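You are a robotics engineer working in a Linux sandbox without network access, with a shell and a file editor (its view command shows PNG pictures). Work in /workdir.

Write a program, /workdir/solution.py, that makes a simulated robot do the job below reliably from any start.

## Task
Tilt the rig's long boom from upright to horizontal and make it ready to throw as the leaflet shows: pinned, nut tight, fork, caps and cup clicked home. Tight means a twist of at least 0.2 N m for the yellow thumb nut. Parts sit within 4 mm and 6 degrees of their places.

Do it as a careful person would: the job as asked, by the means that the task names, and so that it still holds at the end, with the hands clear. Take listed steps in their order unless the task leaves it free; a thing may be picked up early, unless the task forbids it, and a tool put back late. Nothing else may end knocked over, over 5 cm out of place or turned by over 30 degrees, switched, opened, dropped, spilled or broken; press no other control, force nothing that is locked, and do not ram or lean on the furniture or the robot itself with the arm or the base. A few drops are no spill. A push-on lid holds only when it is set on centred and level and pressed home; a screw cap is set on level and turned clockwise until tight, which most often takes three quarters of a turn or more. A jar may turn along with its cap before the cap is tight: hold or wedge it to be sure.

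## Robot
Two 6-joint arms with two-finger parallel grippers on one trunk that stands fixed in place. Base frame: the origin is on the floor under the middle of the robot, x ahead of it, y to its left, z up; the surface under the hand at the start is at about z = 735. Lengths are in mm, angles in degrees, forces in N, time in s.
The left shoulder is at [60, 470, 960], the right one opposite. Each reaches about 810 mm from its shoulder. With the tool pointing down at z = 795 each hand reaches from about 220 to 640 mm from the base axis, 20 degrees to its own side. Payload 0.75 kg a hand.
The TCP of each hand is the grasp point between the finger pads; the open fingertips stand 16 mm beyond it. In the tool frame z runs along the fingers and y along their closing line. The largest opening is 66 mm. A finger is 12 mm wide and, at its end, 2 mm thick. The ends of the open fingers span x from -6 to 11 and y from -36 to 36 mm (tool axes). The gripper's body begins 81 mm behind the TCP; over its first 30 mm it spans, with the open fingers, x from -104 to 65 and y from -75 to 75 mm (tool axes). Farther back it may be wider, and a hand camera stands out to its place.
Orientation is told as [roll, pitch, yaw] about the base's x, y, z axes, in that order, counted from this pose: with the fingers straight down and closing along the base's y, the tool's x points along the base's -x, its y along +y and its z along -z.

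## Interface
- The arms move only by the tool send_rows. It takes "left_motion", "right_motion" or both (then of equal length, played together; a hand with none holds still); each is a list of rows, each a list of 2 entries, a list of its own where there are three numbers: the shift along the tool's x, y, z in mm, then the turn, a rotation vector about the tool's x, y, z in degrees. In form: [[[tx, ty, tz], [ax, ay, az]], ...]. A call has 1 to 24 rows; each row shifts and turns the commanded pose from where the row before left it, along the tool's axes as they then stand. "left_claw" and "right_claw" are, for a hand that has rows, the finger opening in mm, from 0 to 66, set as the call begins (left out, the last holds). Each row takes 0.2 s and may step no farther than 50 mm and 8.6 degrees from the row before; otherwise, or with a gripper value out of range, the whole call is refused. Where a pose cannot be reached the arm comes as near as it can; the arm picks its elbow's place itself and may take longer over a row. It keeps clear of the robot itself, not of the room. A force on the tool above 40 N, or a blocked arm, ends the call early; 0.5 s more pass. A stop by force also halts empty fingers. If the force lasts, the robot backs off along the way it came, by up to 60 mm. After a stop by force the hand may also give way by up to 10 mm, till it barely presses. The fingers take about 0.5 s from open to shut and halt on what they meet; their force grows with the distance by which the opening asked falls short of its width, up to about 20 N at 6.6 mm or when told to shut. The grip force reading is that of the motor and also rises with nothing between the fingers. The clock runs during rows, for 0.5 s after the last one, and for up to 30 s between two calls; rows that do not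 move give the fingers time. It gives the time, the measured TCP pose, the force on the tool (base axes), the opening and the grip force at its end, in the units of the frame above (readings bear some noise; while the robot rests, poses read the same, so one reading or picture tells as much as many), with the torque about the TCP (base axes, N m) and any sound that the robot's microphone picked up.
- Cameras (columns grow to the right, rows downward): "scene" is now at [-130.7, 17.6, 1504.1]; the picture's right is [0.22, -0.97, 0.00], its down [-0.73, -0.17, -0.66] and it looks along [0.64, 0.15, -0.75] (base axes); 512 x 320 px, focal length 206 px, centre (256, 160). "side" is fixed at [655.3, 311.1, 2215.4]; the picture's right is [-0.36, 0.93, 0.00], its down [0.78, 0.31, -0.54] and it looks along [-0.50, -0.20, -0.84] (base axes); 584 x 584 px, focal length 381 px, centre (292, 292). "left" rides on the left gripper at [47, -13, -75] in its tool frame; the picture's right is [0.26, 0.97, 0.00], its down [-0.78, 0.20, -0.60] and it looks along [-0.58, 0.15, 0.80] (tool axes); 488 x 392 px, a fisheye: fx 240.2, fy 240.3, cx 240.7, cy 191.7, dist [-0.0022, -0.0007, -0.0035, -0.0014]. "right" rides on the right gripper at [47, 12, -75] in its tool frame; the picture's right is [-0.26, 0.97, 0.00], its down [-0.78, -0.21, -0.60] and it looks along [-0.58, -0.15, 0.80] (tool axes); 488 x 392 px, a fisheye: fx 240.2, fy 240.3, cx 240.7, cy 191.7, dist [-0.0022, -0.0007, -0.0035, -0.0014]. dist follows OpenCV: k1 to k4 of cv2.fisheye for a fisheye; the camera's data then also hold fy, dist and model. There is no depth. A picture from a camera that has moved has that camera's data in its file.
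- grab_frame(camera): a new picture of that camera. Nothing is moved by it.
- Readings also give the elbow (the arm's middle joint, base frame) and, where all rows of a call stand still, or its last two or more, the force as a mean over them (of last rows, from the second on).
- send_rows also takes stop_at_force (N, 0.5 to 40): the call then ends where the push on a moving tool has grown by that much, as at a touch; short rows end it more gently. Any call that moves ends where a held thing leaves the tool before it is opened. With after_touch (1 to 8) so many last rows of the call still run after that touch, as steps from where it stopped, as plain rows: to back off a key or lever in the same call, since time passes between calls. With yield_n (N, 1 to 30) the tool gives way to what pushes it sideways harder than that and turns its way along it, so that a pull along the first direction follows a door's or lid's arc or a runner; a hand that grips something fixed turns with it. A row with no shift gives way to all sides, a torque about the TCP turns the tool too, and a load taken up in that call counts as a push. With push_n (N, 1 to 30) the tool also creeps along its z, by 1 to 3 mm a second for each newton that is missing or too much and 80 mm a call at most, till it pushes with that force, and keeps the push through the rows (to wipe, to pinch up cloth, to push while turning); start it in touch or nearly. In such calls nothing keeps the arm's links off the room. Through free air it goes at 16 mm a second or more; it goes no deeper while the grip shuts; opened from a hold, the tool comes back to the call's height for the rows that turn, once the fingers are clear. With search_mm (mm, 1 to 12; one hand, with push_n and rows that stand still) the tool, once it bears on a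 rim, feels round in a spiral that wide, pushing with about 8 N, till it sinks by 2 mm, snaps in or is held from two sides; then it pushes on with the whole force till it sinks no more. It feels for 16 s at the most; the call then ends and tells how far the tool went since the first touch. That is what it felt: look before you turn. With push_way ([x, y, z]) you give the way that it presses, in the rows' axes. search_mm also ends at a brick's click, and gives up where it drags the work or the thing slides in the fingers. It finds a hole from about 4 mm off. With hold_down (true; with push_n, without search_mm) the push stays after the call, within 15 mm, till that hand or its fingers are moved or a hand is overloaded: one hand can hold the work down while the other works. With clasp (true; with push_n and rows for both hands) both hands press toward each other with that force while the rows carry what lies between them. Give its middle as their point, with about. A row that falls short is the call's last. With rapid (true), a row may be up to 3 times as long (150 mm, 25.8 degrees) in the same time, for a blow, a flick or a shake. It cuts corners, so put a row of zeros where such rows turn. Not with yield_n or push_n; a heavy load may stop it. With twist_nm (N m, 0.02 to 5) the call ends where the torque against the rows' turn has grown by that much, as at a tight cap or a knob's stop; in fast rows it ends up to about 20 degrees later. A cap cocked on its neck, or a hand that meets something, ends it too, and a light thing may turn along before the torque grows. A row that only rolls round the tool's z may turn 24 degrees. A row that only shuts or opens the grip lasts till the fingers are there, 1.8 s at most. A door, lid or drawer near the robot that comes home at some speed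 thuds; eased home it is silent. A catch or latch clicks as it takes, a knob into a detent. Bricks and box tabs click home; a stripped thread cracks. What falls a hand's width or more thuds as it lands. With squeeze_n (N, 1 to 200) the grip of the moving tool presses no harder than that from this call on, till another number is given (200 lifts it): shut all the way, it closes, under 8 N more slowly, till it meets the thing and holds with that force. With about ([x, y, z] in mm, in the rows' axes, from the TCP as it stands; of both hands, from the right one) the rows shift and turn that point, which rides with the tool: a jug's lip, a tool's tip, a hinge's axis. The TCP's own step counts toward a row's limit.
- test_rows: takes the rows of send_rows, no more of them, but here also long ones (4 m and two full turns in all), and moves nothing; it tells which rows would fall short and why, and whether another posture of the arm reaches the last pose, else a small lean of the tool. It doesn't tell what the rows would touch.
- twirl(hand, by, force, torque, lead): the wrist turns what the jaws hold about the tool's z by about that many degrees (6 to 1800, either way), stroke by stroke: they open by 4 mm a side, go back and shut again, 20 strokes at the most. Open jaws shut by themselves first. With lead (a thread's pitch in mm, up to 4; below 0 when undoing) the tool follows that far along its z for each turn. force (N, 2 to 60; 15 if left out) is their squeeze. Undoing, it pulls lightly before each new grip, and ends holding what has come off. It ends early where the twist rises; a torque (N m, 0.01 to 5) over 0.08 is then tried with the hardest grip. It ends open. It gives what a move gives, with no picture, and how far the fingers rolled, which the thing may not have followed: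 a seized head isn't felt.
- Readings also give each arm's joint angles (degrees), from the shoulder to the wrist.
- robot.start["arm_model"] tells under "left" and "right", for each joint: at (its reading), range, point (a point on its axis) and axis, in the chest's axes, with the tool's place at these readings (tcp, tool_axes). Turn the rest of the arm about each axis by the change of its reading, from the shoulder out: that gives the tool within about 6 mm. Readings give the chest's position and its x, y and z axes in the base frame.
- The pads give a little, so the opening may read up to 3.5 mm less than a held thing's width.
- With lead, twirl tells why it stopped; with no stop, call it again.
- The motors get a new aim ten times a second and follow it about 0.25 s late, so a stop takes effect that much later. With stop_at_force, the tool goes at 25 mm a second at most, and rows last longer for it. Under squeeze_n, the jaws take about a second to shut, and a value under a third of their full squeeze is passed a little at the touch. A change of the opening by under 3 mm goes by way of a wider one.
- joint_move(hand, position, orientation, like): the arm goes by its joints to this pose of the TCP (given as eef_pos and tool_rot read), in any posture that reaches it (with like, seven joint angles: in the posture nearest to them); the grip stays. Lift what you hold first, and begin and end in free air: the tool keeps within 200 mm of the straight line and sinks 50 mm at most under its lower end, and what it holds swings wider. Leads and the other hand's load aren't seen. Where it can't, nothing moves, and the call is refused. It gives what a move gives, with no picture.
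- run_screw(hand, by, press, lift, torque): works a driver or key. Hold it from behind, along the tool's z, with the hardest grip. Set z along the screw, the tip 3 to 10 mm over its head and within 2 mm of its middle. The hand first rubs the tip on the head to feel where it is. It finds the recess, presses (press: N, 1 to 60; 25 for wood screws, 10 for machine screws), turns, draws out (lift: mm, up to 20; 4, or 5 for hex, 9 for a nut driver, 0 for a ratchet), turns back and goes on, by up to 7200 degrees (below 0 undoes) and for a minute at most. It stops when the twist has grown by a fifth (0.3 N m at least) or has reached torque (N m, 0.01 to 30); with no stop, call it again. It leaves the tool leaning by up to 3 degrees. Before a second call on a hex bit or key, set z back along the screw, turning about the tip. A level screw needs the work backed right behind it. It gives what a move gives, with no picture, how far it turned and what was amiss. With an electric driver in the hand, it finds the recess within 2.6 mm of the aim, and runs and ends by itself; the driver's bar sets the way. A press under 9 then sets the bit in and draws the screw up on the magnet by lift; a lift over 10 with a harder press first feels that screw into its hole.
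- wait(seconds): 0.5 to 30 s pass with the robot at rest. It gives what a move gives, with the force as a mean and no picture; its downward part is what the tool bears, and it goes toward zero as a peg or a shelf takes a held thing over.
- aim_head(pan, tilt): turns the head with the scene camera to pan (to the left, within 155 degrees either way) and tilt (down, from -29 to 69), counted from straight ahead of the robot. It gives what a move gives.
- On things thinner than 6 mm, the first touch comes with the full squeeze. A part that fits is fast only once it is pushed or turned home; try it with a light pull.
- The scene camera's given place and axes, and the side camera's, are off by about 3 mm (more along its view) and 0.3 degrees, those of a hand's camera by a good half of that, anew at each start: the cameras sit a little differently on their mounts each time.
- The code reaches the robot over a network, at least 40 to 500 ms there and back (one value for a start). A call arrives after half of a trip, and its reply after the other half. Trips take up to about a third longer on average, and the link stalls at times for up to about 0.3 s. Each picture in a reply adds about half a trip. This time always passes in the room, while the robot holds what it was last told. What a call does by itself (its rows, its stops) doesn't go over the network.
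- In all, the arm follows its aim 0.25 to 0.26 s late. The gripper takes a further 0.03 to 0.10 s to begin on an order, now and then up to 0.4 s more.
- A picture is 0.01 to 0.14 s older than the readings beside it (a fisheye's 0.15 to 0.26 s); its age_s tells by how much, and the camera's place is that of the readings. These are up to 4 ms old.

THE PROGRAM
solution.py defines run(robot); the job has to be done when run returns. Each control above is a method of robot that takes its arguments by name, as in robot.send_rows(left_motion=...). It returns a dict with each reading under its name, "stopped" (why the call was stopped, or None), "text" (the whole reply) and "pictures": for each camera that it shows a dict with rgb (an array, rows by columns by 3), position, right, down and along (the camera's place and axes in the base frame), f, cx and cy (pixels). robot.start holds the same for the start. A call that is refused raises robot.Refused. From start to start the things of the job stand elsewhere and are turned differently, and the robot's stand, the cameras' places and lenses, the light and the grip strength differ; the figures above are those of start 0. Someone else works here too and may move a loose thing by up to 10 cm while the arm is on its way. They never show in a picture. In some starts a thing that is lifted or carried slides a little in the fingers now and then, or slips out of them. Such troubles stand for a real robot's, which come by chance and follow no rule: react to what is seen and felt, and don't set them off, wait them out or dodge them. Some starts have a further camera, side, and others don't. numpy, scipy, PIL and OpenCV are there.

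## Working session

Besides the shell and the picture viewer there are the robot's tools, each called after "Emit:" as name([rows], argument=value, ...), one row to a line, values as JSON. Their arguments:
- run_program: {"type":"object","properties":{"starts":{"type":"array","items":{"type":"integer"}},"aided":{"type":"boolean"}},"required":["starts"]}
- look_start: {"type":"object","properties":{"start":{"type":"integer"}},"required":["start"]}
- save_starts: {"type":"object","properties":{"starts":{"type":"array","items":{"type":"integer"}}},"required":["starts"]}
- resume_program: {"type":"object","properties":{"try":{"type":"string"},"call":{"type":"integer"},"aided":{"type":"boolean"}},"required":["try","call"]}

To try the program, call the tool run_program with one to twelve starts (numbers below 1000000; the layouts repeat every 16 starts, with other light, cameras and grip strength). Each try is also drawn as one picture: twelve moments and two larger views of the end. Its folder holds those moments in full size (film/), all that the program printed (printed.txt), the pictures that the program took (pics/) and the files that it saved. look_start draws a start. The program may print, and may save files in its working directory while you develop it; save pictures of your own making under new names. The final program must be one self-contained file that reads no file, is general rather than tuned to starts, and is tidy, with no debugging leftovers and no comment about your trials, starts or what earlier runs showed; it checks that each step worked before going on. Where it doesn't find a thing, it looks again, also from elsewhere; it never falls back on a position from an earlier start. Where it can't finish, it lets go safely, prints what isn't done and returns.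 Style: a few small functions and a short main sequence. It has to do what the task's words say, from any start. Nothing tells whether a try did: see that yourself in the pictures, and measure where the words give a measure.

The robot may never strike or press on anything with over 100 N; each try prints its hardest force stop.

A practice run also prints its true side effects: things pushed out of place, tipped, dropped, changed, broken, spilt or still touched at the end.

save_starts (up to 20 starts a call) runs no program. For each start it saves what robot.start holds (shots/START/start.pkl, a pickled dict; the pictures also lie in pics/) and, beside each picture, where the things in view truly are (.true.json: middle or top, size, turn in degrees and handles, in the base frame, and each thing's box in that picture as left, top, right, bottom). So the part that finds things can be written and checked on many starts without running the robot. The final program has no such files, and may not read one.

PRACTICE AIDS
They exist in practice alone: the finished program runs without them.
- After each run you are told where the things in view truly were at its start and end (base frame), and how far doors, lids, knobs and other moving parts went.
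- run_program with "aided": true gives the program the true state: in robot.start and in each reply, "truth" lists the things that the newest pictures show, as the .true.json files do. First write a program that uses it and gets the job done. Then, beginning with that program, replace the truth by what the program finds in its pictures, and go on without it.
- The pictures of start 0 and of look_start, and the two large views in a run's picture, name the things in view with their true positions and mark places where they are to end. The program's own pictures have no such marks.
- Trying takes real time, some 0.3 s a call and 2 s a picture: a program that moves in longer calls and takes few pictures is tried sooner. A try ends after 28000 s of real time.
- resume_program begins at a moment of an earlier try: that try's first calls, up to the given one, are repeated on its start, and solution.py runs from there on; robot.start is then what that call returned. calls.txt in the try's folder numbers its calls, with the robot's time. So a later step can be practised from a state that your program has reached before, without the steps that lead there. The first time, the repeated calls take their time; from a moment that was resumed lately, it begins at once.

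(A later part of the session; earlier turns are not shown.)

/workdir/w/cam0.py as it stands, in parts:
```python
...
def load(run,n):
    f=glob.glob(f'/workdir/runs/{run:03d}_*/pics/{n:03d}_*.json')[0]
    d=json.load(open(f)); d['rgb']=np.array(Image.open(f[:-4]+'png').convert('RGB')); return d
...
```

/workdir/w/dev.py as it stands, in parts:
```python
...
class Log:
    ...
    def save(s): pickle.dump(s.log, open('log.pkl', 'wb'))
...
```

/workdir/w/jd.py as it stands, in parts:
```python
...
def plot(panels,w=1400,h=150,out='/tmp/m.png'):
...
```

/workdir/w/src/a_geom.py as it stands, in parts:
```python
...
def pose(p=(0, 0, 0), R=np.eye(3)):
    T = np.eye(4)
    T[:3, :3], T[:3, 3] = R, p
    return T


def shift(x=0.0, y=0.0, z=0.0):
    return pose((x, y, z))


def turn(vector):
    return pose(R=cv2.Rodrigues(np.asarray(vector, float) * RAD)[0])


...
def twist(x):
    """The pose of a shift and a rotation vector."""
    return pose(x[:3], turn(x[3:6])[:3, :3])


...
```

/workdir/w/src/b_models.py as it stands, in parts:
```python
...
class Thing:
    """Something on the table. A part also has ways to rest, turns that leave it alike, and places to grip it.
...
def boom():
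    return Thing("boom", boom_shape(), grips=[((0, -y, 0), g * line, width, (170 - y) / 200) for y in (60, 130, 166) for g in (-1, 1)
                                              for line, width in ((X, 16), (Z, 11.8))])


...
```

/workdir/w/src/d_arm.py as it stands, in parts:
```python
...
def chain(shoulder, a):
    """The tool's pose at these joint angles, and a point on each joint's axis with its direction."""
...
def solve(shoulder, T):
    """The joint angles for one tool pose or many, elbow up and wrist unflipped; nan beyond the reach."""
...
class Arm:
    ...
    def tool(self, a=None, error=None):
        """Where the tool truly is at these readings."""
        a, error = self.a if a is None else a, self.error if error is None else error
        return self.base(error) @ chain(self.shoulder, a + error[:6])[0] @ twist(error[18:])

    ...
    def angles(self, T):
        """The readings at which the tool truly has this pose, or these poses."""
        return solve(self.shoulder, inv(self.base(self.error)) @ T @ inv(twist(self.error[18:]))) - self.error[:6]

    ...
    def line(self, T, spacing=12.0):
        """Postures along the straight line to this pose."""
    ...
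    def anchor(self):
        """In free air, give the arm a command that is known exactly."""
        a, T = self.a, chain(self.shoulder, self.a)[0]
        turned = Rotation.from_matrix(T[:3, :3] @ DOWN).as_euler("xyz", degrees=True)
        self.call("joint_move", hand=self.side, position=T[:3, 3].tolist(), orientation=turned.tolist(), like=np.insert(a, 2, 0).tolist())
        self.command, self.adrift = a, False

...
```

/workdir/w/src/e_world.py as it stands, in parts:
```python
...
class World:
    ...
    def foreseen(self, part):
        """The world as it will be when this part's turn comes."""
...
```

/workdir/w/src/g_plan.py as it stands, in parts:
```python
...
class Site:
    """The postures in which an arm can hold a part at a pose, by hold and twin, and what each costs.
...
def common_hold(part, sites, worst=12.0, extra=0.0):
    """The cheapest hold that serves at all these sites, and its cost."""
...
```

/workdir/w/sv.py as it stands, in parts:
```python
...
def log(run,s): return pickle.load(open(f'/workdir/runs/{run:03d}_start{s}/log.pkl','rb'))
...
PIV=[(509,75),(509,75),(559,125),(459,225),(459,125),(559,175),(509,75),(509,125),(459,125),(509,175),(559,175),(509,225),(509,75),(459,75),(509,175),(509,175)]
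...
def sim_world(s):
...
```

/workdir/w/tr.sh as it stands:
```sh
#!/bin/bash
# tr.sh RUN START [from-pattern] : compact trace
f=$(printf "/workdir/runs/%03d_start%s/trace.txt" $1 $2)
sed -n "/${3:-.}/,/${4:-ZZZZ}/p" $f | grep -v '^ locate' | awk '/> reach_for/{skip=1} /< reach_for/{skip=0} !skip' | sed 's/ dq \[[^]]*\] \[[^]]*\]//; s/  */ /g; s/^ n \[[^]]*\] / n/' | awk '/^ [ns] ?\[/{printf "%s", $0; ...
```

```bash
cd /workdir; ls pics | head; ls runs | tail -12; ls start0/pics; cat w/dev.py; cat w/ov.py; cat w/sv.py | head -60; df -h /workdir | tail -1
```

```text
018_start0
018_start2
018_start5
019_start0
019_start2
019_start5
020_start5
021_start2
022_start0
022_start1
022_start3
022_start4
000_left.json
000_left.png
000_right.json
000_right.png
000_scene.json
000_scene.png
000_side.json
000_side.png
import numpy as np, cv2, os, sys, time, pickle
from scipy.spatial.transform import Rotation as Rot
np.set_printoptions(precision=1, suppress=True, linewidth=160)
R0 = np.diag([-1., 1., -1.])
def rpy(r, p, y): return Rot.from_euler('xyz', [r, p, y], degrees=True).as_matrix() @ R0
def torpy(R): return Rot.from_matrix(R @ R0.T).as_euler('xyz', degrees=True)
def rv(v): return Rot.from_rotvec(v, degrees=True).as_matrix()
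def aim(az, tilt, spin=0):
    "tool leaning by tilt toward azimuth az, spun about its own z"
    return rpy(0, -tilt, az) @ rv([0, 0, spin])
class Log:
    def __init__(s, robot):
        s.robot = robot; s.start = robot.start; s.log = [('start', {}, robot.start)]; s.last = robot.start
        s.Refused = robot.Refused
    def __getattr__(s, n):
        f = getattr(s.robot, n)
        def g(**k):
            t=time.time(); r = f(**k); r['wall']=time.time()-t
            if 't' in r: s.last = r
            else: r['state'] = {a: b for a, b in s.last.items() if a != 'pictures'}
            s.log.append((n, k, r)); return r
        return g
    def save(s): pickle.dump(s.log, open('log.pkl', 'wb'))
class Hand:
    def __init__(s, robot, side):
        s.robot, s.side = robot, side
        s.take(robot.start); s.cp, s.cR = s.p.copy(), s.R.copy()
    def take(s, r):
        s.r = r
        s.p = np.array(r[s.side + '_eef_pos']); s.R = rpy(*r[s.side + '_tool_rot'])
    def rows(s, p, R, step=40, ang=7.5):
        d = np.array(p, float) - s.cp
        rv = Rot.from_matrix(s.cR.T @ R).as_rotvec(degrees=True)
        n = int(max(1, np.ceil(np.linalg.norm(d) / step), np.ceil(np.linalg.norm(rv) / ang)))
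        dR = Rot.from_rotvec(rv / n, degrees=True).as_matrix()
        out = []; C = s.cR
        for i in range(n):
            out.append([(C.T @ d / n).tolist(), (rv / n).tolist()]); C = C @ dR
        return out
    def go(s, p, R=None, claw=None, step=40, still=0, **kw):
        R = s.cR if R is None else R
        rows = s.rows(p, R, step) + [[[0,0,0],[0,0,0]]]*still
        for i in range(0, len(rows), 24):
            a = {s.side + '_motion': rows[i:i + 24]}
            if claw is not None: a[s.side + '_claw'] = claw
            r = s.robot.send_rows(**a, **kw)
        s.cp, s.cR = np.array(p, float), R
        s.take(r)
        extra=[l for l in r['text'].split('\n') if not l.startswith(('t:','left_','right_','chest','head','left joints','right joints'))]
        print(s.side, 'go', s.cp, torpy(R), '->', s.p-s.cp, Rot.from_matrix(s.R@R.T).as_rotvec(degrees=True), 'F', r[s.side + '_wrist_force'], 'o', r[s.side+'_opening'], r['stopped'], 't', r['t'], 'w%.1f'%r.get('wall',0), extra)
        if np.linalg.norm(s.p - s.cp) > 20 or r['stopped']: s.cp, s.cR = s.p.copy(), s.R.copy()
        return r
    def view(s, target, R, dist, pix=(0, -25), **kw):
        "put the target at this distance and at these angles in the picture"
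        sg = -1 if s.side == 'left' else 1
        c = np.array([47, 12.5 * sg, -75.]); al = np.array([-.58, -.15 * sg, .8]); dn = np.array([-.78, -.205 * sg, -.6]); rt = np.cross(dn, al)
        d = al + np.tan(np.radians(pix[0])) * rt + np.tan(np.radians(pix[1])) * dn; d /= np.linalg.norm(d)
        s.go(np.array(target) - R @ (c + d * dist), R, still=2, **kw)
        return s.robot.grab_frame(camera=s.side)
import sys,glob
from PIL import Image, ImageDraw
run=glob.glob(f'/workdir/runs/{int(sys.argv[1]):03d}_start{sys.argv[2]}')[0]; cols=int(sys.argv[3]); sc=float(sys.argv[4])
ims=[]
for n in sys.argv[5:]:
    crop=None
    if ':' in n: n,c=n.split(':'); crop=tuple(map(int,c.split(',')))
    for k in (range(int(n.split('-')[0]),int(n.split('-')[1])+1) if '-' in n else [int(n)]):
        try: im=Image.open(f'{run}/o{k:03d}.jpg')
        except Exception: continue
        if crop: im=im.crop(crop)
        im=im.resize((int(im.width*sc),int(im.height*sc)),Image.LANCZOS); ImageDraw.Draw(im).text((2,2),str(k),fill=(255,0,0),font_size=16); ims.append(im)
w=max(i.width for i in ims);h=max(i.height for i in ims)
M=Image.new('RGB',(w*cols,h*((len(ims)+cols-1)//cols)))
for k,i in enumerate(ims): M.paste(i,((k%cols)*w,(k//cols)*h))
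M.save('/tmp/m.png')
import sys; sys.path[:0]=['/workdir/w','/workdir/w/src']
from g_plan import *
from mod1 import tile, draw
import pickle,glob,time,json
np.set_printoptions(precision=1, suppress=True, linewidth=170)
def log(run,s): return pickle.load(open(f'/workdir/runs/{run:03d}_start{s}/log.pkl','rb'))
def scene(run,s): return View([r for n,k,r in log(run,s) if 'scene' in r.get('pictures',{})][-1]['pictures']['scene'])
PIV=[(509,75),(509,75),(559,125),(459,225),(459,125),(559,175),(509,75),(509,125),(459,125),(509,175),(559,175),(509,225),(509,75),(459,75),(509,175),(509,175)]
def truth(s):
    out={}
    for f in sorted(glob.glob(f'/workdir/shots/{s%16}/pics/*.true.json')):
        for t in json.load(open(f))['things']:
            if 'centre' in t: out[t['name'],tuple(t['centre'])]=t
    return list(out.values())
NAMES={'trigger pin':'pin','boom extension':'extension','throwing ball':'ball','counterweight disc':'disc','fork post':'fork','locking cap':'cap','ball cup':'cup','yellow thumb nut':'nut'}
def true_parts(s,W):
    "truth in the world's frame"
    F=W.rig.pose@shift(-PIV[s%16][0],-PIV[s%16][1],-TABLE)
    return [(NAMES[t['name']],carry(F,t['centre']),t['yaw']) for t in truth(s) if t['name'] in NAMES]
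import f_see as S
class Replay:
    "a robot that hands out the logged pictures"
    def __init__(s,L): s.start=L[0][2]; s.L=L
    def grab_frame(s,camera): return s.pic
def replay(run,st):
    "world with fixtures and the located hand views of a run"
    f=f'/tmp/rep{run}_{st}.pkl'; L=log(run,st); R=Replay(L); arms={x:Arm(R,x) for x in ('left','right')}; W=World(list(arms.values()))
    pics=[(c,p,r) for n,k,r in L if n=='grab_frame' for c,p in r['pictures'].items()]
    try: (W.rig.pose,W.leaflet.pose,W.holder.pose,W.zone),P=pickle.load(open(f,'rb')); W.set_boom(55)
    except Exception:
        find_fixtures(W,View(pics[0][1])); P=[]
        for a in arms.values(): a.learn_mount()
        for c,p,r in pics[1:]:
            if c=='scene': continue
            a=arms[c]; R.pic=r; a.opening=r['state'][c+'_opening']; a.photo(); locate(W,a); P.append((a.view.pose,inv(a.lens()),round(a.opening)))
        pickle.dump(((W.rig.pose,W.leaflet.pose,W.holder.pose,W.zone),P),open(f,'wb'))
    V=[]
    for (c,p,r),(T,B,o) in zip([x for x in pics[1:] if x[0]!='scene'],P):
        v=View(p); v.pose=T; v.fingers=[(finger_shape(o),B,1.0)]; V.append(v)
    return W,V
def place_truth(W,st):
    "set the parts at their true poses"
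    free=list(W.parts); F=untwist(W.rig.pose)[5]
    for n,c,yaw in true_parts(st,W):
        p=[q for q in free if q.name==n][0]; free.remove(p); rest=p.rests[0]; y=yaw+F
        if n=='fork': 
            y+=90
            if c[2]<760: rest=p.rests[1]
        if n=='extension': y+=90
        if n=='pin': y+=90
        p.pose=turn(Z*y)@rest; p.pose=moved(p.pose,np.r_[(c-p.middle())[:2],W.ground(c)]); p.merit=.5
def sim_world(s):
    "a world from the truth, for planning"
    R=Replay([(0,0,pickle.load(open(f'/workdir/shots/{s}/start.pkl','rb')))]); W=World([Arm(R,x) for x in ('left','right')])
    W.rig.pose=shift(*PIV[s],TABLE); W.set_boom(55); W.holder.pose=W.rig.pose@shift(-105,-378,0)
    LF={0:(657,68,-4),1:(660,-166,8),2:(725,134,-13),3:(586,190,4),4:(612,-74,13),5:(700,-20,14),6:(630,12,10),7:(689,-1,5),10:(695,140,-12),11:(610,187,-10)}
    x,y,a=LF.get(s,(PIV[s][0]+130,PIV[s][1]-60,0)); W.leaflet.pose=shift(x,y,TABLE)@turn(Z*a)
    W.zone=ConvexHull([(PIV[s][0]-265,PIV[s][1]+300),(900,PIV[s][1]+300),(900,-750),(PIV[s][0]-265,-750)]).equations
    place_truth(W,s)
    if s==10: p=W.parts[0]; c=p.middle(); p.pose=turn(Z*-97)@p.rests[1]; p.pose=moved(p.pose,np.r_[(c-p.middle())[:2],TABLE])
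/dev/vda        252G  2.6G   79G   4% /
```

View /workdir/start0/pics/000_scene.png

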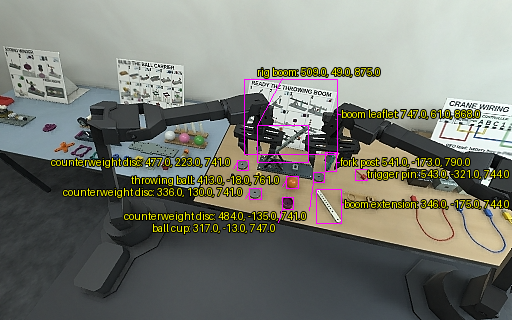

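```bash
cd /workdir; ls /tmp/*.png /tmp/*.jpg 2>/dev/null | head -40; ls runs; ls runs/002_start0 runs/002_start0/pics | head -50; ls pics
```

```text
/tmp/m.png
/tmp/m1.png
/tmp/m2.png
002_start0
003_start0
004_start0
005_start4
006_start2
006_start5
007_start0
007_start1
007_start2
007_start3
007_start4
007_start5
007_start6
007_start7
008_start10
008_start11
009_start0
010_start0
011_start0
012_start0
013_start0
014_start0
015_start0
016_start0
016_start2
017_start0
017_start2
018_start0
018_start2
018_start5
019_start0
019_start2
019_start5
020_start5
021_start2
022_start0
022_start1
022_start3
022_start4
runs/002_start0:
calls.txt
film
film.png
pics
printed.txt
solution.py

runs/002_start0/pics:
000_left.json
000_left.png
000_right.json
000_right.png
000_scene.json
000_scene.png
000_side.json
000_side.png
002_scene.json
002_scene.png
004_left.json
004_left.png
006_left.json
006_left.png
009_left.json
009_left.png
011_left.json
011_left.png
014_left.json
014_left.png
017_left.json
017_left.png
```

```bash
cd /workdir; python -c "
from PIL import Image
import glob
fs=sorted(glob.glob('runs/002_start0/pics/0*_left.png'))[1:]
M=Image.new('RGB',(488*3,392*2))
for k,f in enumerate(fs[:6]): M.paste(Image.open(f).rotate(180),((k%3)*488,(k//3)*392))
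M.save('/tmp/m.png')"
```

```text
(no output)
```

View /tmp/m.png

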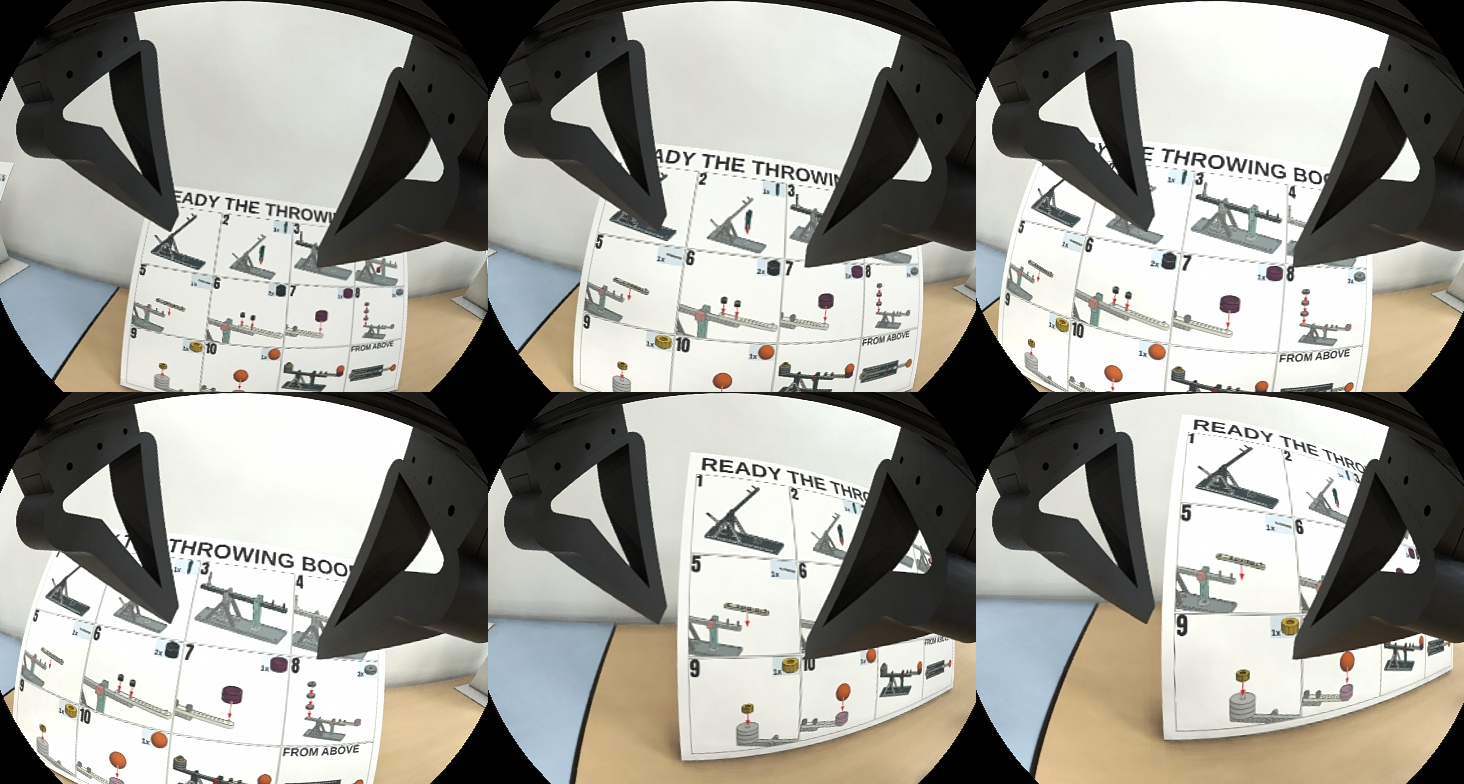

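```bash
cd /workdir/w; W=330 ./tr.sh 22 4 '##### nut' | grep -v '^look\|^ feel' | tail -32 | cut -c1-420; echo ------; W=330 ./tr.sh 22 1 '##### nut' | grep -v '^look\|^ feel' | grep -A12 'glide 14' | head -30 | cut -c1-420
```

```text
< enter [-0.6 -0.3 -6.6] 41s
 seek [ 0. -0.4 -6.4] 17s [1.2, -2.0, 1.6] the left tool went since the first touch: [-0.3, 0.4, -0.3]
!!! t: 705.1
left_eef_pos: [459.9, 188.2, 918.3]
left_tool_rot: [0.4, -4.6, -120.9]
left_wrist_force: [-2.5, 1.6, 0.6]
left_mean force: [-2.53, 2.07, -0.28]
left_wrist_torque: [-0.09, -0.14, 0.01]
left_opening: 0.1
left_grasp_force: 5.4
left_joint angles: [33.3, 28.8, 0.0, 76.0, 4.7, 74.6, -88.9]
left_elbow: [224.2, 363.8, 1192.6]
right_eef_pos: [267.3, -499.2, 1008.5]
right_tool_rot: [0.5, 0.4, -0.1]
right_wrist_force: [0.3, 0.2, 0.1]
right_mean force: [-0.06, -0.21, 0.08]
right_wrist_torque: [-0.02, -0.03, 0.05]
right_opening: 29.3
right_grasp_force: 0.1
right_joint angles: [-8.4, -27.5, 0.0, 126.2, 0.4, 81.8, -8.3]
right_elbow: [-22.6, -457.0, 1254.2]
chest position: [-0.0, -0.1, 960.1]
chest axes: [[1.0, 0.0, 0.0], [0.0, 1.0, 0.0], [0.0, 0.0, 1.0]]
head pan, tilt: [0.1, 52.0]
fingers rolled: 361.0
strokes: 6
stopped: the grip shut on nothing the grip shut on nothing
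< press None 0s
 s[0] [-0. -0.1 0.6] [8.2, -4.7, -0.4]
 mv [ 0.9 0.6 45. ] miss [-1.3 0.7 -6.5] F [-0.8, 0.0, -5.0] o 12.1
 refit nut [-0.5 -1.5 0.8 -0.1 0.2 -0. ] 0.95 0.93 17
== checkpoint p9 call 354
------
 glide 14.0 [ -0.4 0.7 -21.5] rot [ 0.1 -0.4 -0. ]
 n[ -0.5 -0.1 -19.7] 3 n[ 0.3 -0.6 -15.3] 3 n[ -0.5 0.8 -15. ] -3 n[ -0.3 0.8 -15. ] -2 n[ -0.5 0.7 -16.8] -3 n[ 1.1 -0.6 -14.1] 3 n[ 0.3 -0.8 -13.4] 3 n[ 0.3 -0.6 -11.7] 3 n[ -0. -0.3 -11.2] 2 n[ -1. 0.4 -10.1] 3 n[ -1. 0.8 -10.9] -3 n[ -0.6 0.9 -10.9] -1 n[ 0.2 0.1 -9.2] 9
 glide -> True
 glide 1.5 [ 0. 0. -9.2] rot [ 0.4 -0.1 0.1]
 n[-0.1 -0. -9.3] 11
 glide -> False
< enter [ 0.1 0.1 -9.3] 29s
 seek [ 0. -1.9 -3.4] 8s [7.0, -4.7, 6.8] the left tool went since the first touch: [-0.3, 2.1, -5.9] stopped in row 2 (left hand): it sank and bears again, or is held from two sides; the commanded pose is now th
!!! t: 729.7
left_eef_pos: [509.2, 146.7, 911.8]
left_tool_rot: [1.6, -1.2, 149.7]
left_wrist_force: [-8.1, 7.3, -0.5]
left_wrist_torque: [-0.25, -0.11, -0.03]
```

```bash
cd /workdir/w; cat > /tmp/x.py <<'E'
from sv import *
L=log(22,3)
for i,(n,k,r) in enumerate(L):
    if 'right_joint angles' in r:
        for s in ('left','right'):
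            if r[s+'_joint angles'][5]<0:
                first=i; side=s; break
        else: continue
        break
print(first,side)
for n,k,r in L[first-3:first+3]:
    if 'right_joint angles' in r: print(n,len(k.get(side+'_motion',[])),r['t'],r[side+'_joint angles'],r[side+'_eef_pos'],r['stopped'],[l for l in r['text'].split('\n') if not l.startswith(('t:','left','right','chest','head'))])
n,k,r=L[first]
sh=np.array([60,-470.*(1 if side=='right' else -1),960])
p=[x for x in L[:first] if 'right_joint angles' in x[2]][-1][2]
T=pose(p[side+'_eef_pos'],Rotation.from_euler('xyz',p[side+'_tool_rot'],degrees=True).as_matrix()@DOWN)
for row in k[side+'_motion']:
    T=T@twist(np.r_[row[0],row[1]]); print(solve(sh,T))
print([ (j['range']) for j in L[0][2]['arm_model'][side]['joints']] if 'joints' in L[0][2]['arm_model'][side] else L[0][2]['arm_model'][side])
E
python - < /tmp/x.py
```

```text
126 left
send_rows 24 296.2 [50.9, 13.4, 0.0, 113.5, -22.2, 68.4, -9.2] [318.4, 263.4, 876.9] None []
send_rows 24 301.6 [8.9, 15.5, 0.0, 105.0, 72.6, 72.6, -114.7] [445.6, 225.8, 1001.9] None []
send_rows 5 303.2 [13.8, 18.6, 0.0, 103.4, 80.4, 67.2, -120.0] [459.5, 185.1, 998.7] None []
joint_move 0 307.5 [13.9, 18.9, 0.0, 103.4, -99.8, -66.9, 59.8] [459.7, 184.2, 995.5] None []
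wait 0 308.6 [13.9, 19.0, 0.0, 103.5, -99.9, -67.0, 59.9] [459.2, 184.6, 995.0] None []
wait 0 309.6 [13.9, 19.0, 0.0, 103.5, -99.9, -67.0, 59.9] [459.1, 184.7, 994.8] None []Traceback (most recent call last):
  File "<stdin>", line 17, in <module>
KeyError: 'left_motion'
```

```bash
cd /workdir/w; cat > /tmp/x.py <<'E'
from sv import *
np.set_printoptions(precision=3, suppress=True, linewidth=170)
rows=[]
for run,st in ((22,0),(22,1),(22,3),(22,4),(21,2),(19,0),(19,5),(20,5)):
  L=log(run,st)
  for side in ('left','right'):
    sh=np.array([60,-470.*(1 if side=='right' else -1),960]); C=None
    for n,k,r in L[1:]:
        if 'right_joint angles' not in r: continue
        if n=='joint_move' and k['hand']==side: C=pose(k['position'],Rotation.from_euler('xyz',k['orientation'],degrees=True).as_matrix()@DOWN)
        if r['stopped'] or 'reach' in r['text'] or 'push_n' in k or n=='twirl' or r[side+'_joint angles'][5]<0: C=None
        if C is None: continue
        for row in k.get(side+'_motion',[]): C=C@twist(np.r_[row[0],row[1]])
        if not (side+'_motion' in k or n=='wait'): continue
        T=pose(r[side+'_eef_pos'],Rotation.from_euler('xyz',r[side+'_tool_rot'],degrees=True).as_matrix()@DOWN)
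        a=solve(sh,T); c=solve(sh,C); T,P,A=chain(sh,a)
        F=np.array(r.get(side+'_mean force',r[side+'_wrist_force'])); M=np.array(r[side+'_wrist_torque'])
        tau=np.cross(A,T[:3,3]-P)@F/1000+A@M
        e,w,t=(np.vstack([P[2:4],T[:3,3]])-sh)@np.cross(A[1],Z)/1000
        rows.append(np.r_[run*100+st,side=='right',n=='wait',side+'_mean force' in r,c-a,tau,e,w,t,a])
R=np.array(rows); R=R[np.isfinite(R).all(1)]; pickle.dump(R,open('/tmp/R.pkl','wb')); print(len(R))
for sel,name in ((R[:,2]==1,'wait'),(R[:,3]==0,'nomean')):
  Q=R[sel]; print(name,len(Q))
  for j in range(6):
    X_=np.c_[Q[:,10+j],np.ones(len(Q)),Q[:,16:19]]; y=Q[:,4+j]
    b=np.linalg.lstsq(X_,y,rcond=None)[0]; print(j,b,'K',-1/b[0]/RAD,'sd',np.std(y).round(3),np.std(y-X_@b).round(3),np.abs(y-X_@b).max().round(2))
E
python - < /tmp/x.py
```

```text
3277
wait 960
0 [-0.061  0.065  0.375 -0.39   0.07 ] K 934.9968251642861 sd 0.331 0.329 0.91
1 [-0.283  0.34   1.541 -3.287 -0.055] K 202.53332912541552 sd 0.851 0.696 2.44
2 [-0.187 -0.299  0.389  0.124 -0.227] K 306.3329305635419 sd 0.571 0.451 2.23
3 [-0.395  0.301  1.172 -1.856  0.831] K 145.21502071767907 sd 0.293 0.269 1.39
4 [-0.096  0.056  0.552 -0.681  0.324] K 598.6304972914219 sd 0.377 0.359 1.83
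5 [-1.774  0.025 -0.011  0.536 -0.602] K 32.30292327017487 sd 0.434 0.425 1.21
nomean 1460
0 [-0.073  0.124  0.336  0.098 -0.553] K 787.2534926362292 sd 0.218 0.204 1.09
1 [-0.145  0.335  3.883 -3.856 -0.241] K 395.88259926603587 sd 0.681 0.573 2.33
2 [-0.145 -0.866 -1.251  1.662  0.275] K 394.3663410255732 sd 0.608 0.441 2.29
3 [-0.622  0.242  2.38  -3.887  2.216] K 92.15860150519043 sd 0.521 0.372 1.42
4 [-0.089  0.134  1.289 -2.343  1.242] K 641.6856493454837 sd 0.413 0.387 1.83
5 [-1.89  -0.083 -1.529  2.82  -1.912] K 30.321812974219945 sd 0.386 0.354 1.52
```

```bash
cd /workdir/w; cat > /tmp/x.py <<'E'
from sv import *
import matplotlib; matplotlib.use('Agg'); import matplotlib.pyplot as plt
R=pickle.load(open('/tmp/R.pkl','rb')); Q=R[(R[:,0]==2204)&(R[:,1]==0)]
f,ax=plt.subplots(6,1,figsize=(15,10))
for j in range(6):
    ax[j].plot(Q[:,4+j],'.-',lw=.5); ax[j].plot(-Q[:,10+j]/STIFFNESS[j]/RAD,'.-',lw=.5); ax[j].grid()
plt.tight_layout(); plt.savefig('/tmp/m.png',dpi=80)
E
python - < /tmp/x.py; python - <<'E'
import pickle
L=pickle.load(open('/workdir/runs/022_start4/log.pkl','rb'))
print([r['text'] for n,k,r in L if n=='joint_move'][2][:1500]); print([k for n,k,r in L if n=='joint_move'][2])
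E
```

```text
t: 553.1
left_eef_pos: [369.5, 158.7, 816.0]
left_tool_rot: [-3.1, -1.2, -20.7]
left_wrist_force: [-0.3, -0.6, 2.2]
left_wrist_torque: [-0.08, -0.09, -0.01]
left_opening: 44.8
left_grasp_force: 0.0
left_joint angles: [44.1, 27.8, 0.0, 99.7, 3.1, 50.3, 21.3]
left_elbow: [200.5, 335.7, 1201.8]
right_eef_pos: [267.3, -499.2, 1008.5]
right_tool_rot: [0.5, 0.4, -0.1]
right_wrist_force: [-0.1, 0.4, 0.4]
right_wrist_torque: [0.02, 0.01, 0.06]
right_opening: 29.3
right_grasp_force: 0.1
right_joint angles: [-8.4, -27.5, 0.0, 126.2, 0.4, 81.8, -8.3]
right_elbow: [-22.6, -457.0, 1254.2]
chest position: [-0.0, -0.1, 960.1]
chest axes: [[1.0, 0.0, 0.0], [0.0, 1.0, 0.0], [0.0, 0.0, 1.0]]
head pan, tilt: [0.1, 52.0]
{'hand': 'left', 'position': [369.39999999999986, 158.70000000000002, 817.7999999999998], 'orientation': [-3.199999999999995, -1.2999999999999954, -20.699999999999992], 'like': [-44.073780819403275, 27.501460548024564, 0.0, 99.71873290970719, -3.1454628094729187, 50.35906968108125, -21.38161744832426]}Traceback (most recent call last):
  File "<stdin>", line 2, in <module>
ModuleNotFoundError: No module named 'matplotlib'
```

```bash
cd /workdir/w; cat > /tmp/x.py <<'E'
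from sv import *
R=pickle.load(open('/tmp/R.pkl','rb')); Q=R[(R[:,0]==2204)&(R[:,1]==0)]
im=np.full((900,1400,3),255,np.uint8)
for j in range(6):
    y0=75+150*j; cv2.line(im,(0,y0),(1400,y0),(150,150,150))
    for v,col in ((Q[:,4+j],(255,0,0)),(-Q[:,10+j]/STIFFNESS[j]/RAD,(0,0,255))):
        cv2.polylines(im,[np.c_[np.linspace(0,1400,len(Q)),y0-np.clip(v,-2.4,2.4)*30].astype(np.int32)],False,col,1,cv2.LINE_AA)
cv2.imwrite('/tmp/m.png',im)
E
python - < /tmp/x.py
```

```text
(no output)
```

View /tmp/m.png

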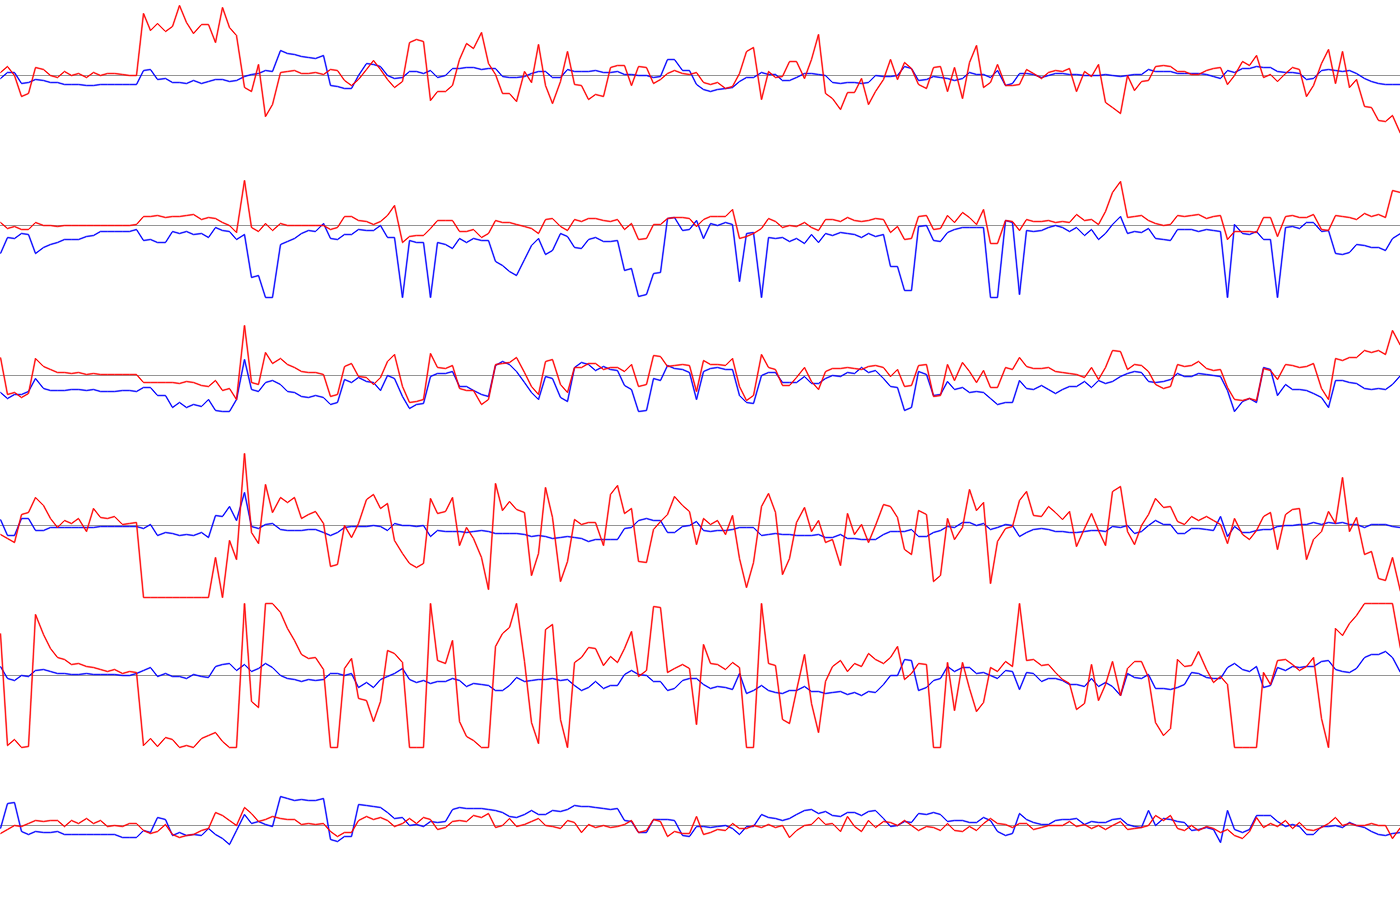

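```bash
cd /workdir/w; sed -i 's/like=np.insert(a, 2, 0).tolist())/like=self.reply[self.side + "_joint angles"])/' src/d_arm.py; tail -5 sv.py; cat /tmp/b.py | head -40; cat > /tmp/x.py <<'E'
from sv import *
import h_work as H
for s in range(16):
    W=sim_world(s); cup=W.parts[5]; F=W.foreseen(cup); F.parts=F.parts+W.parts[len(F.parts):] if len(F.parts)<11 else F.parts
    clamp=Thing('clamp',SPECK,twins=[turn(Y*a) for a in (0,-10,10,-20,20)],grips=[((0,0,0),g*Z,35.9,0) for g in (1,-1)])
    clamp.pose=F.boom.pose@shift(0,-148,12)
    out=[]
    for arm in W.arms:
        site=Site(F,arm,clamp,clamp.pose,0*Z,16); site.costs+=np.array([0,.3,.3,1.2,1.2])
        h,c=common_hold(clamp,[site],20)
        if h is not None:
            T=site.tool(h); out.append((arm.side,round(c,1),site.costs[h].argmin(),T[:3,2].round(2).tolist(),T[:3,0].round(1).tolist(),arm.angles(T).round().tolist()))
    print(s,PIV[s],*out[:1],[o[:2] for o in out[1:]])
E
python - < /tmp/x.py
```

```text
    W.zone=ConvexHull([(PIV[s][0]-265,PIV[s][1]+300),(900,PIV[s][1]+300),(900,-750),(PIV[s][0]-265,-750)]).equations
    place_truth(W,s)
    if s==10: p=W.parts[0]; c=p.middle(); p.pose=turn(Z*-97)@p.rests[1]; p.pose=moved(p.pose,np.r_[(c-p.middle())[:2],TABLE])
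    for a in W.arms: a.a=a.home
    return W
from hook import *
import h_work as S
from sv import *
for s in range(16):
    W=sim_world(s); t=time.time(); out=[]
    for a in W.arms: a.aimed()
    for p in W.parts:
        if p.pose is None: out.append(p.name+'?'); continue
        L=W.foreseen(p) if p.name!='fork' else W; seats=seat_sites(L,p)
        c,h,st,g=direct(p,p.pose,seats); o='%s %.1f'%(p.name[:3],c)
        if h is not None and p.name in('extension','cap'): o+='@%d'%g.arm.angles(g.tool(h))[2]
        if c>2.5: o+='(%.1f)'%(relay(W,p,seats)[0])
        out.append(o)
    print(s,' '.join(out),'%.0fs'%(time.time()-t),flush=True)
0 (509, 75) ('left', np.float64(1.0), np.int64(2), [0.95, -0.26, -0.17], [0.3, 1.0, -0.0], [-63.0, 65.0, 56.0, 105.0, 49.0, -35.0]) [('right', np.float64(0.4))]
1 (509, 75) ('left', np.float64(0.6), np.int64(2), [0.95, -0.26, -0.17], [0.3, 1.0, -0.0], [-63.0, 65.0, 56.0, 105.0, 49.0, -35.0]) [('right', np.float64(0.2))]
2 (559, 125) ('left', np.float64(0.7), np.int64(0), [0.97, -0.26, 0.0], [0.3, 1.0, -0.0], [-56.0, 66.0, 62.0, 125.0, 53.0, -49.0]) [('right', np.float64(0.4))]
3 (459, 225) ('left', np.float64(0.4), np.int64(2), [0.85, 0.5, -0.15], [-0.5, 0.9, 0.1], [-66.0, 64.0, 59.0, 80.0, 90.0, -28.0]) [('right', np.float64(0.6))]
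4 (459, 125) ('left', np.float64(0.5), np.int64(2), [0.98, -0.0, -0.17], [0.0, 1.0, -0.0], [-68.0, 60.0, 65.0, 94.0, 67.0, -34.0]) [('right', np.float64(0.4))]
5 (559, 175) ('left', np.float64(0.4), np.int64(0), [1.0, -0.0, 0.0], [0.0, 1.0, -0.0], [-57.0, 66.0, 62.0, 112.0, 64.0, -43.0]) [('right', np.float64(0.7))]
6 (509, 75) ('left', np.float64(0.6), np.int64(2), [0.95, -0.26, -0.17], [0.3, 1.0, -0.0], [-63.0, 65.0, 56.0, 105.0, 49.0, -35.0]) [('right', np.float64(0.2))]
7 (509, 125) ('left', np.float64(0.5), np.int64(2), [0.98, -0.0, -0.17], [0.0, 1.0, -0.0], [-64.0, 65.0, 56.0, 95.0, 62.0, -29.0]) [('right', np.float64(0.3))]
8 (459, 125) ('left', np.float64(0.5), np.int64(2), [0.98, -0.0, -0.17], [0.0, 1.0, -0.0], [-68.0, 60.0, 65.0, 94.0, 67.0, -34.0]) [('right', np.float64(0.4))]
9 (509, 175) ('left', np.float64(0.3), np.int64(0), [1.0, -0.0, 0.0], [0.0, 1.0, -0.0], [-61.0, 61.0, 72.0, 111.0, 70.0, -47.0]) [('right', np.float64(0.5))]
10 (559, 175) ('left', np.float64(0.4), np.int64(0), [1.0, -0.0, 0.0], [0.0, 1.0, -0.0], [-57.0, 66.0, 62.0, 112.0, 64.0, -43.0]) [('right', np.float64(0.7))]
11 (509, 225) ('left', np.float64(0.2), np.int64(0), [0.97, 0.26, -0.0], [-0.3, 1.0, -0.0], [-61.0, 62.0, 70.0, 100.0, 79.0, -43.0]) [('right', np.float64(0.6))]
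12 (509, 75) ('left', np.float64(0.6), np.int64(2), [0.95, -0.26, -0.17], [0.3, 1.0, -0.0], [-63.0, 65.0, 56.0, 105.0, 49.0, -35.0]) [('right', np.float64(0.2))]
13 (459, 75) ('left', np.float64(0.6), np.int64(2), [0.95, -0.26, -0.17], [0.3, 1.0, -0.0], [-68.0, 60.0, 65.0, 105.0, 54.0, -40.0]) [('right', np.float64(0.4))]
14 (509, 175) ('left', np.float64(0.3), np.int64(0), [1.0, -0.0, 0.0], [0.0, 1.0, -0.0], [-61.0, 61.0, 72.0, 111.0, 70.0, -47.0]) [('right', np.float64(0.5))]
15 (509, 175) ('left', np.float64(0.3), np.int64(0), [1.0, -0.0, 0.0], [0.0, 1.0, -0.0], [-61.0, 61.0, 72.0, 111.0, 70.0, -47.0]) [('right', np.float64(0.5))]
```

```bash
cd /workdir/w; cat > /tmp/x.py <<'E'
import pickle,glob,collections,re
C=collections.Counter()
for f in sorted(glob.glob('/workdir/runs/0[12]*/log.pkl')):
    L=pickle.load(open(f,'rb'))
    for i,(n,k,r) in enumerate(L):
        for l in r['text'].split('\n'):
            if l.startswith('heard'): C[n,re.sub(r'[\d.]+','#',l)[:90]]+=1
        if 'left the tool' in r['text']:
            p=[x[2] for x in L[:i] if 'left_opening' in x[2]][-1]; q=[x[2] for x in L[i+1:] if 'left_opening' in x[2]][:1]
            print(f[14:24],n,[(x['left_opening'],x['right_opening']) for x in [p,r]+q],r['stopped'][:100])
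for k,v in C.items(): print(v,k)
E
python - < /tmp/x.py; grep -h 'refit' ../runs/0{19,20,21,22}*/trace.txt | grep -v extension | awk '{print $2,$(NF-2),$(NF-1)}' | sort | awk '{a[$1]=a[$1]" "$2"/"$3} END{for(k in a)print k,a[k]}'
```

```text
013_start0 send_rows [(66.0, 32.0), (66.0, 0.0)] stopped in row 10 (right hand): the held thing left the tool; the commanded pose is now the measured
017_start0 send_rows [(66.0, 17.3), (66.0, 0.0), (66.0, 0.0)] stopped in row 8 (right hand): the held thing left the tool; the commanded pose is now the measured 
022_start0 send_rows [(0.2, 44.1), (0.2, 44.1), (0.2, 44.1)] stopped in row 1 (left hand): the held thing left the tool; the commanded pose is now the measured o
33 ('send_rows', 'heard: snap')
10 ('send_rows', 'heard: pop')
2 ('send_rows', 'heard: pop, pop')
5 ('send_rows', 'heard: thud')
cap  0.51/1.00 0.65/0.74 0.66/0.79 0.72/1.00 0.74/1.00 0.75/1.00 0.78/1.00 0.88/1.00
nut  0.95/0.93
ball  1.03/1.00
pin  0.78/0.49 1.16/0.48 1.16/0.50 1.17/0.49 1.17/0.76
cup  0.00/1.00 0.00/1.00 0.00/1.00 0.00/1.00 0.00/1.00 0.00/1.00 0.00/1.00 0.00/1.00 0.00/1.00 0.00/1.00 1.10/0.98
disc  0.88/0.95 0.90/0.96 0.95/0.94 0.99/0.95 1.07/0.95 1.12/0.96
fork  0.88/0.92 0.94/0.92 0.94/0.92 0.96/0.92 1.00/0.89 1.09/0.86 1.13/0.87
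```

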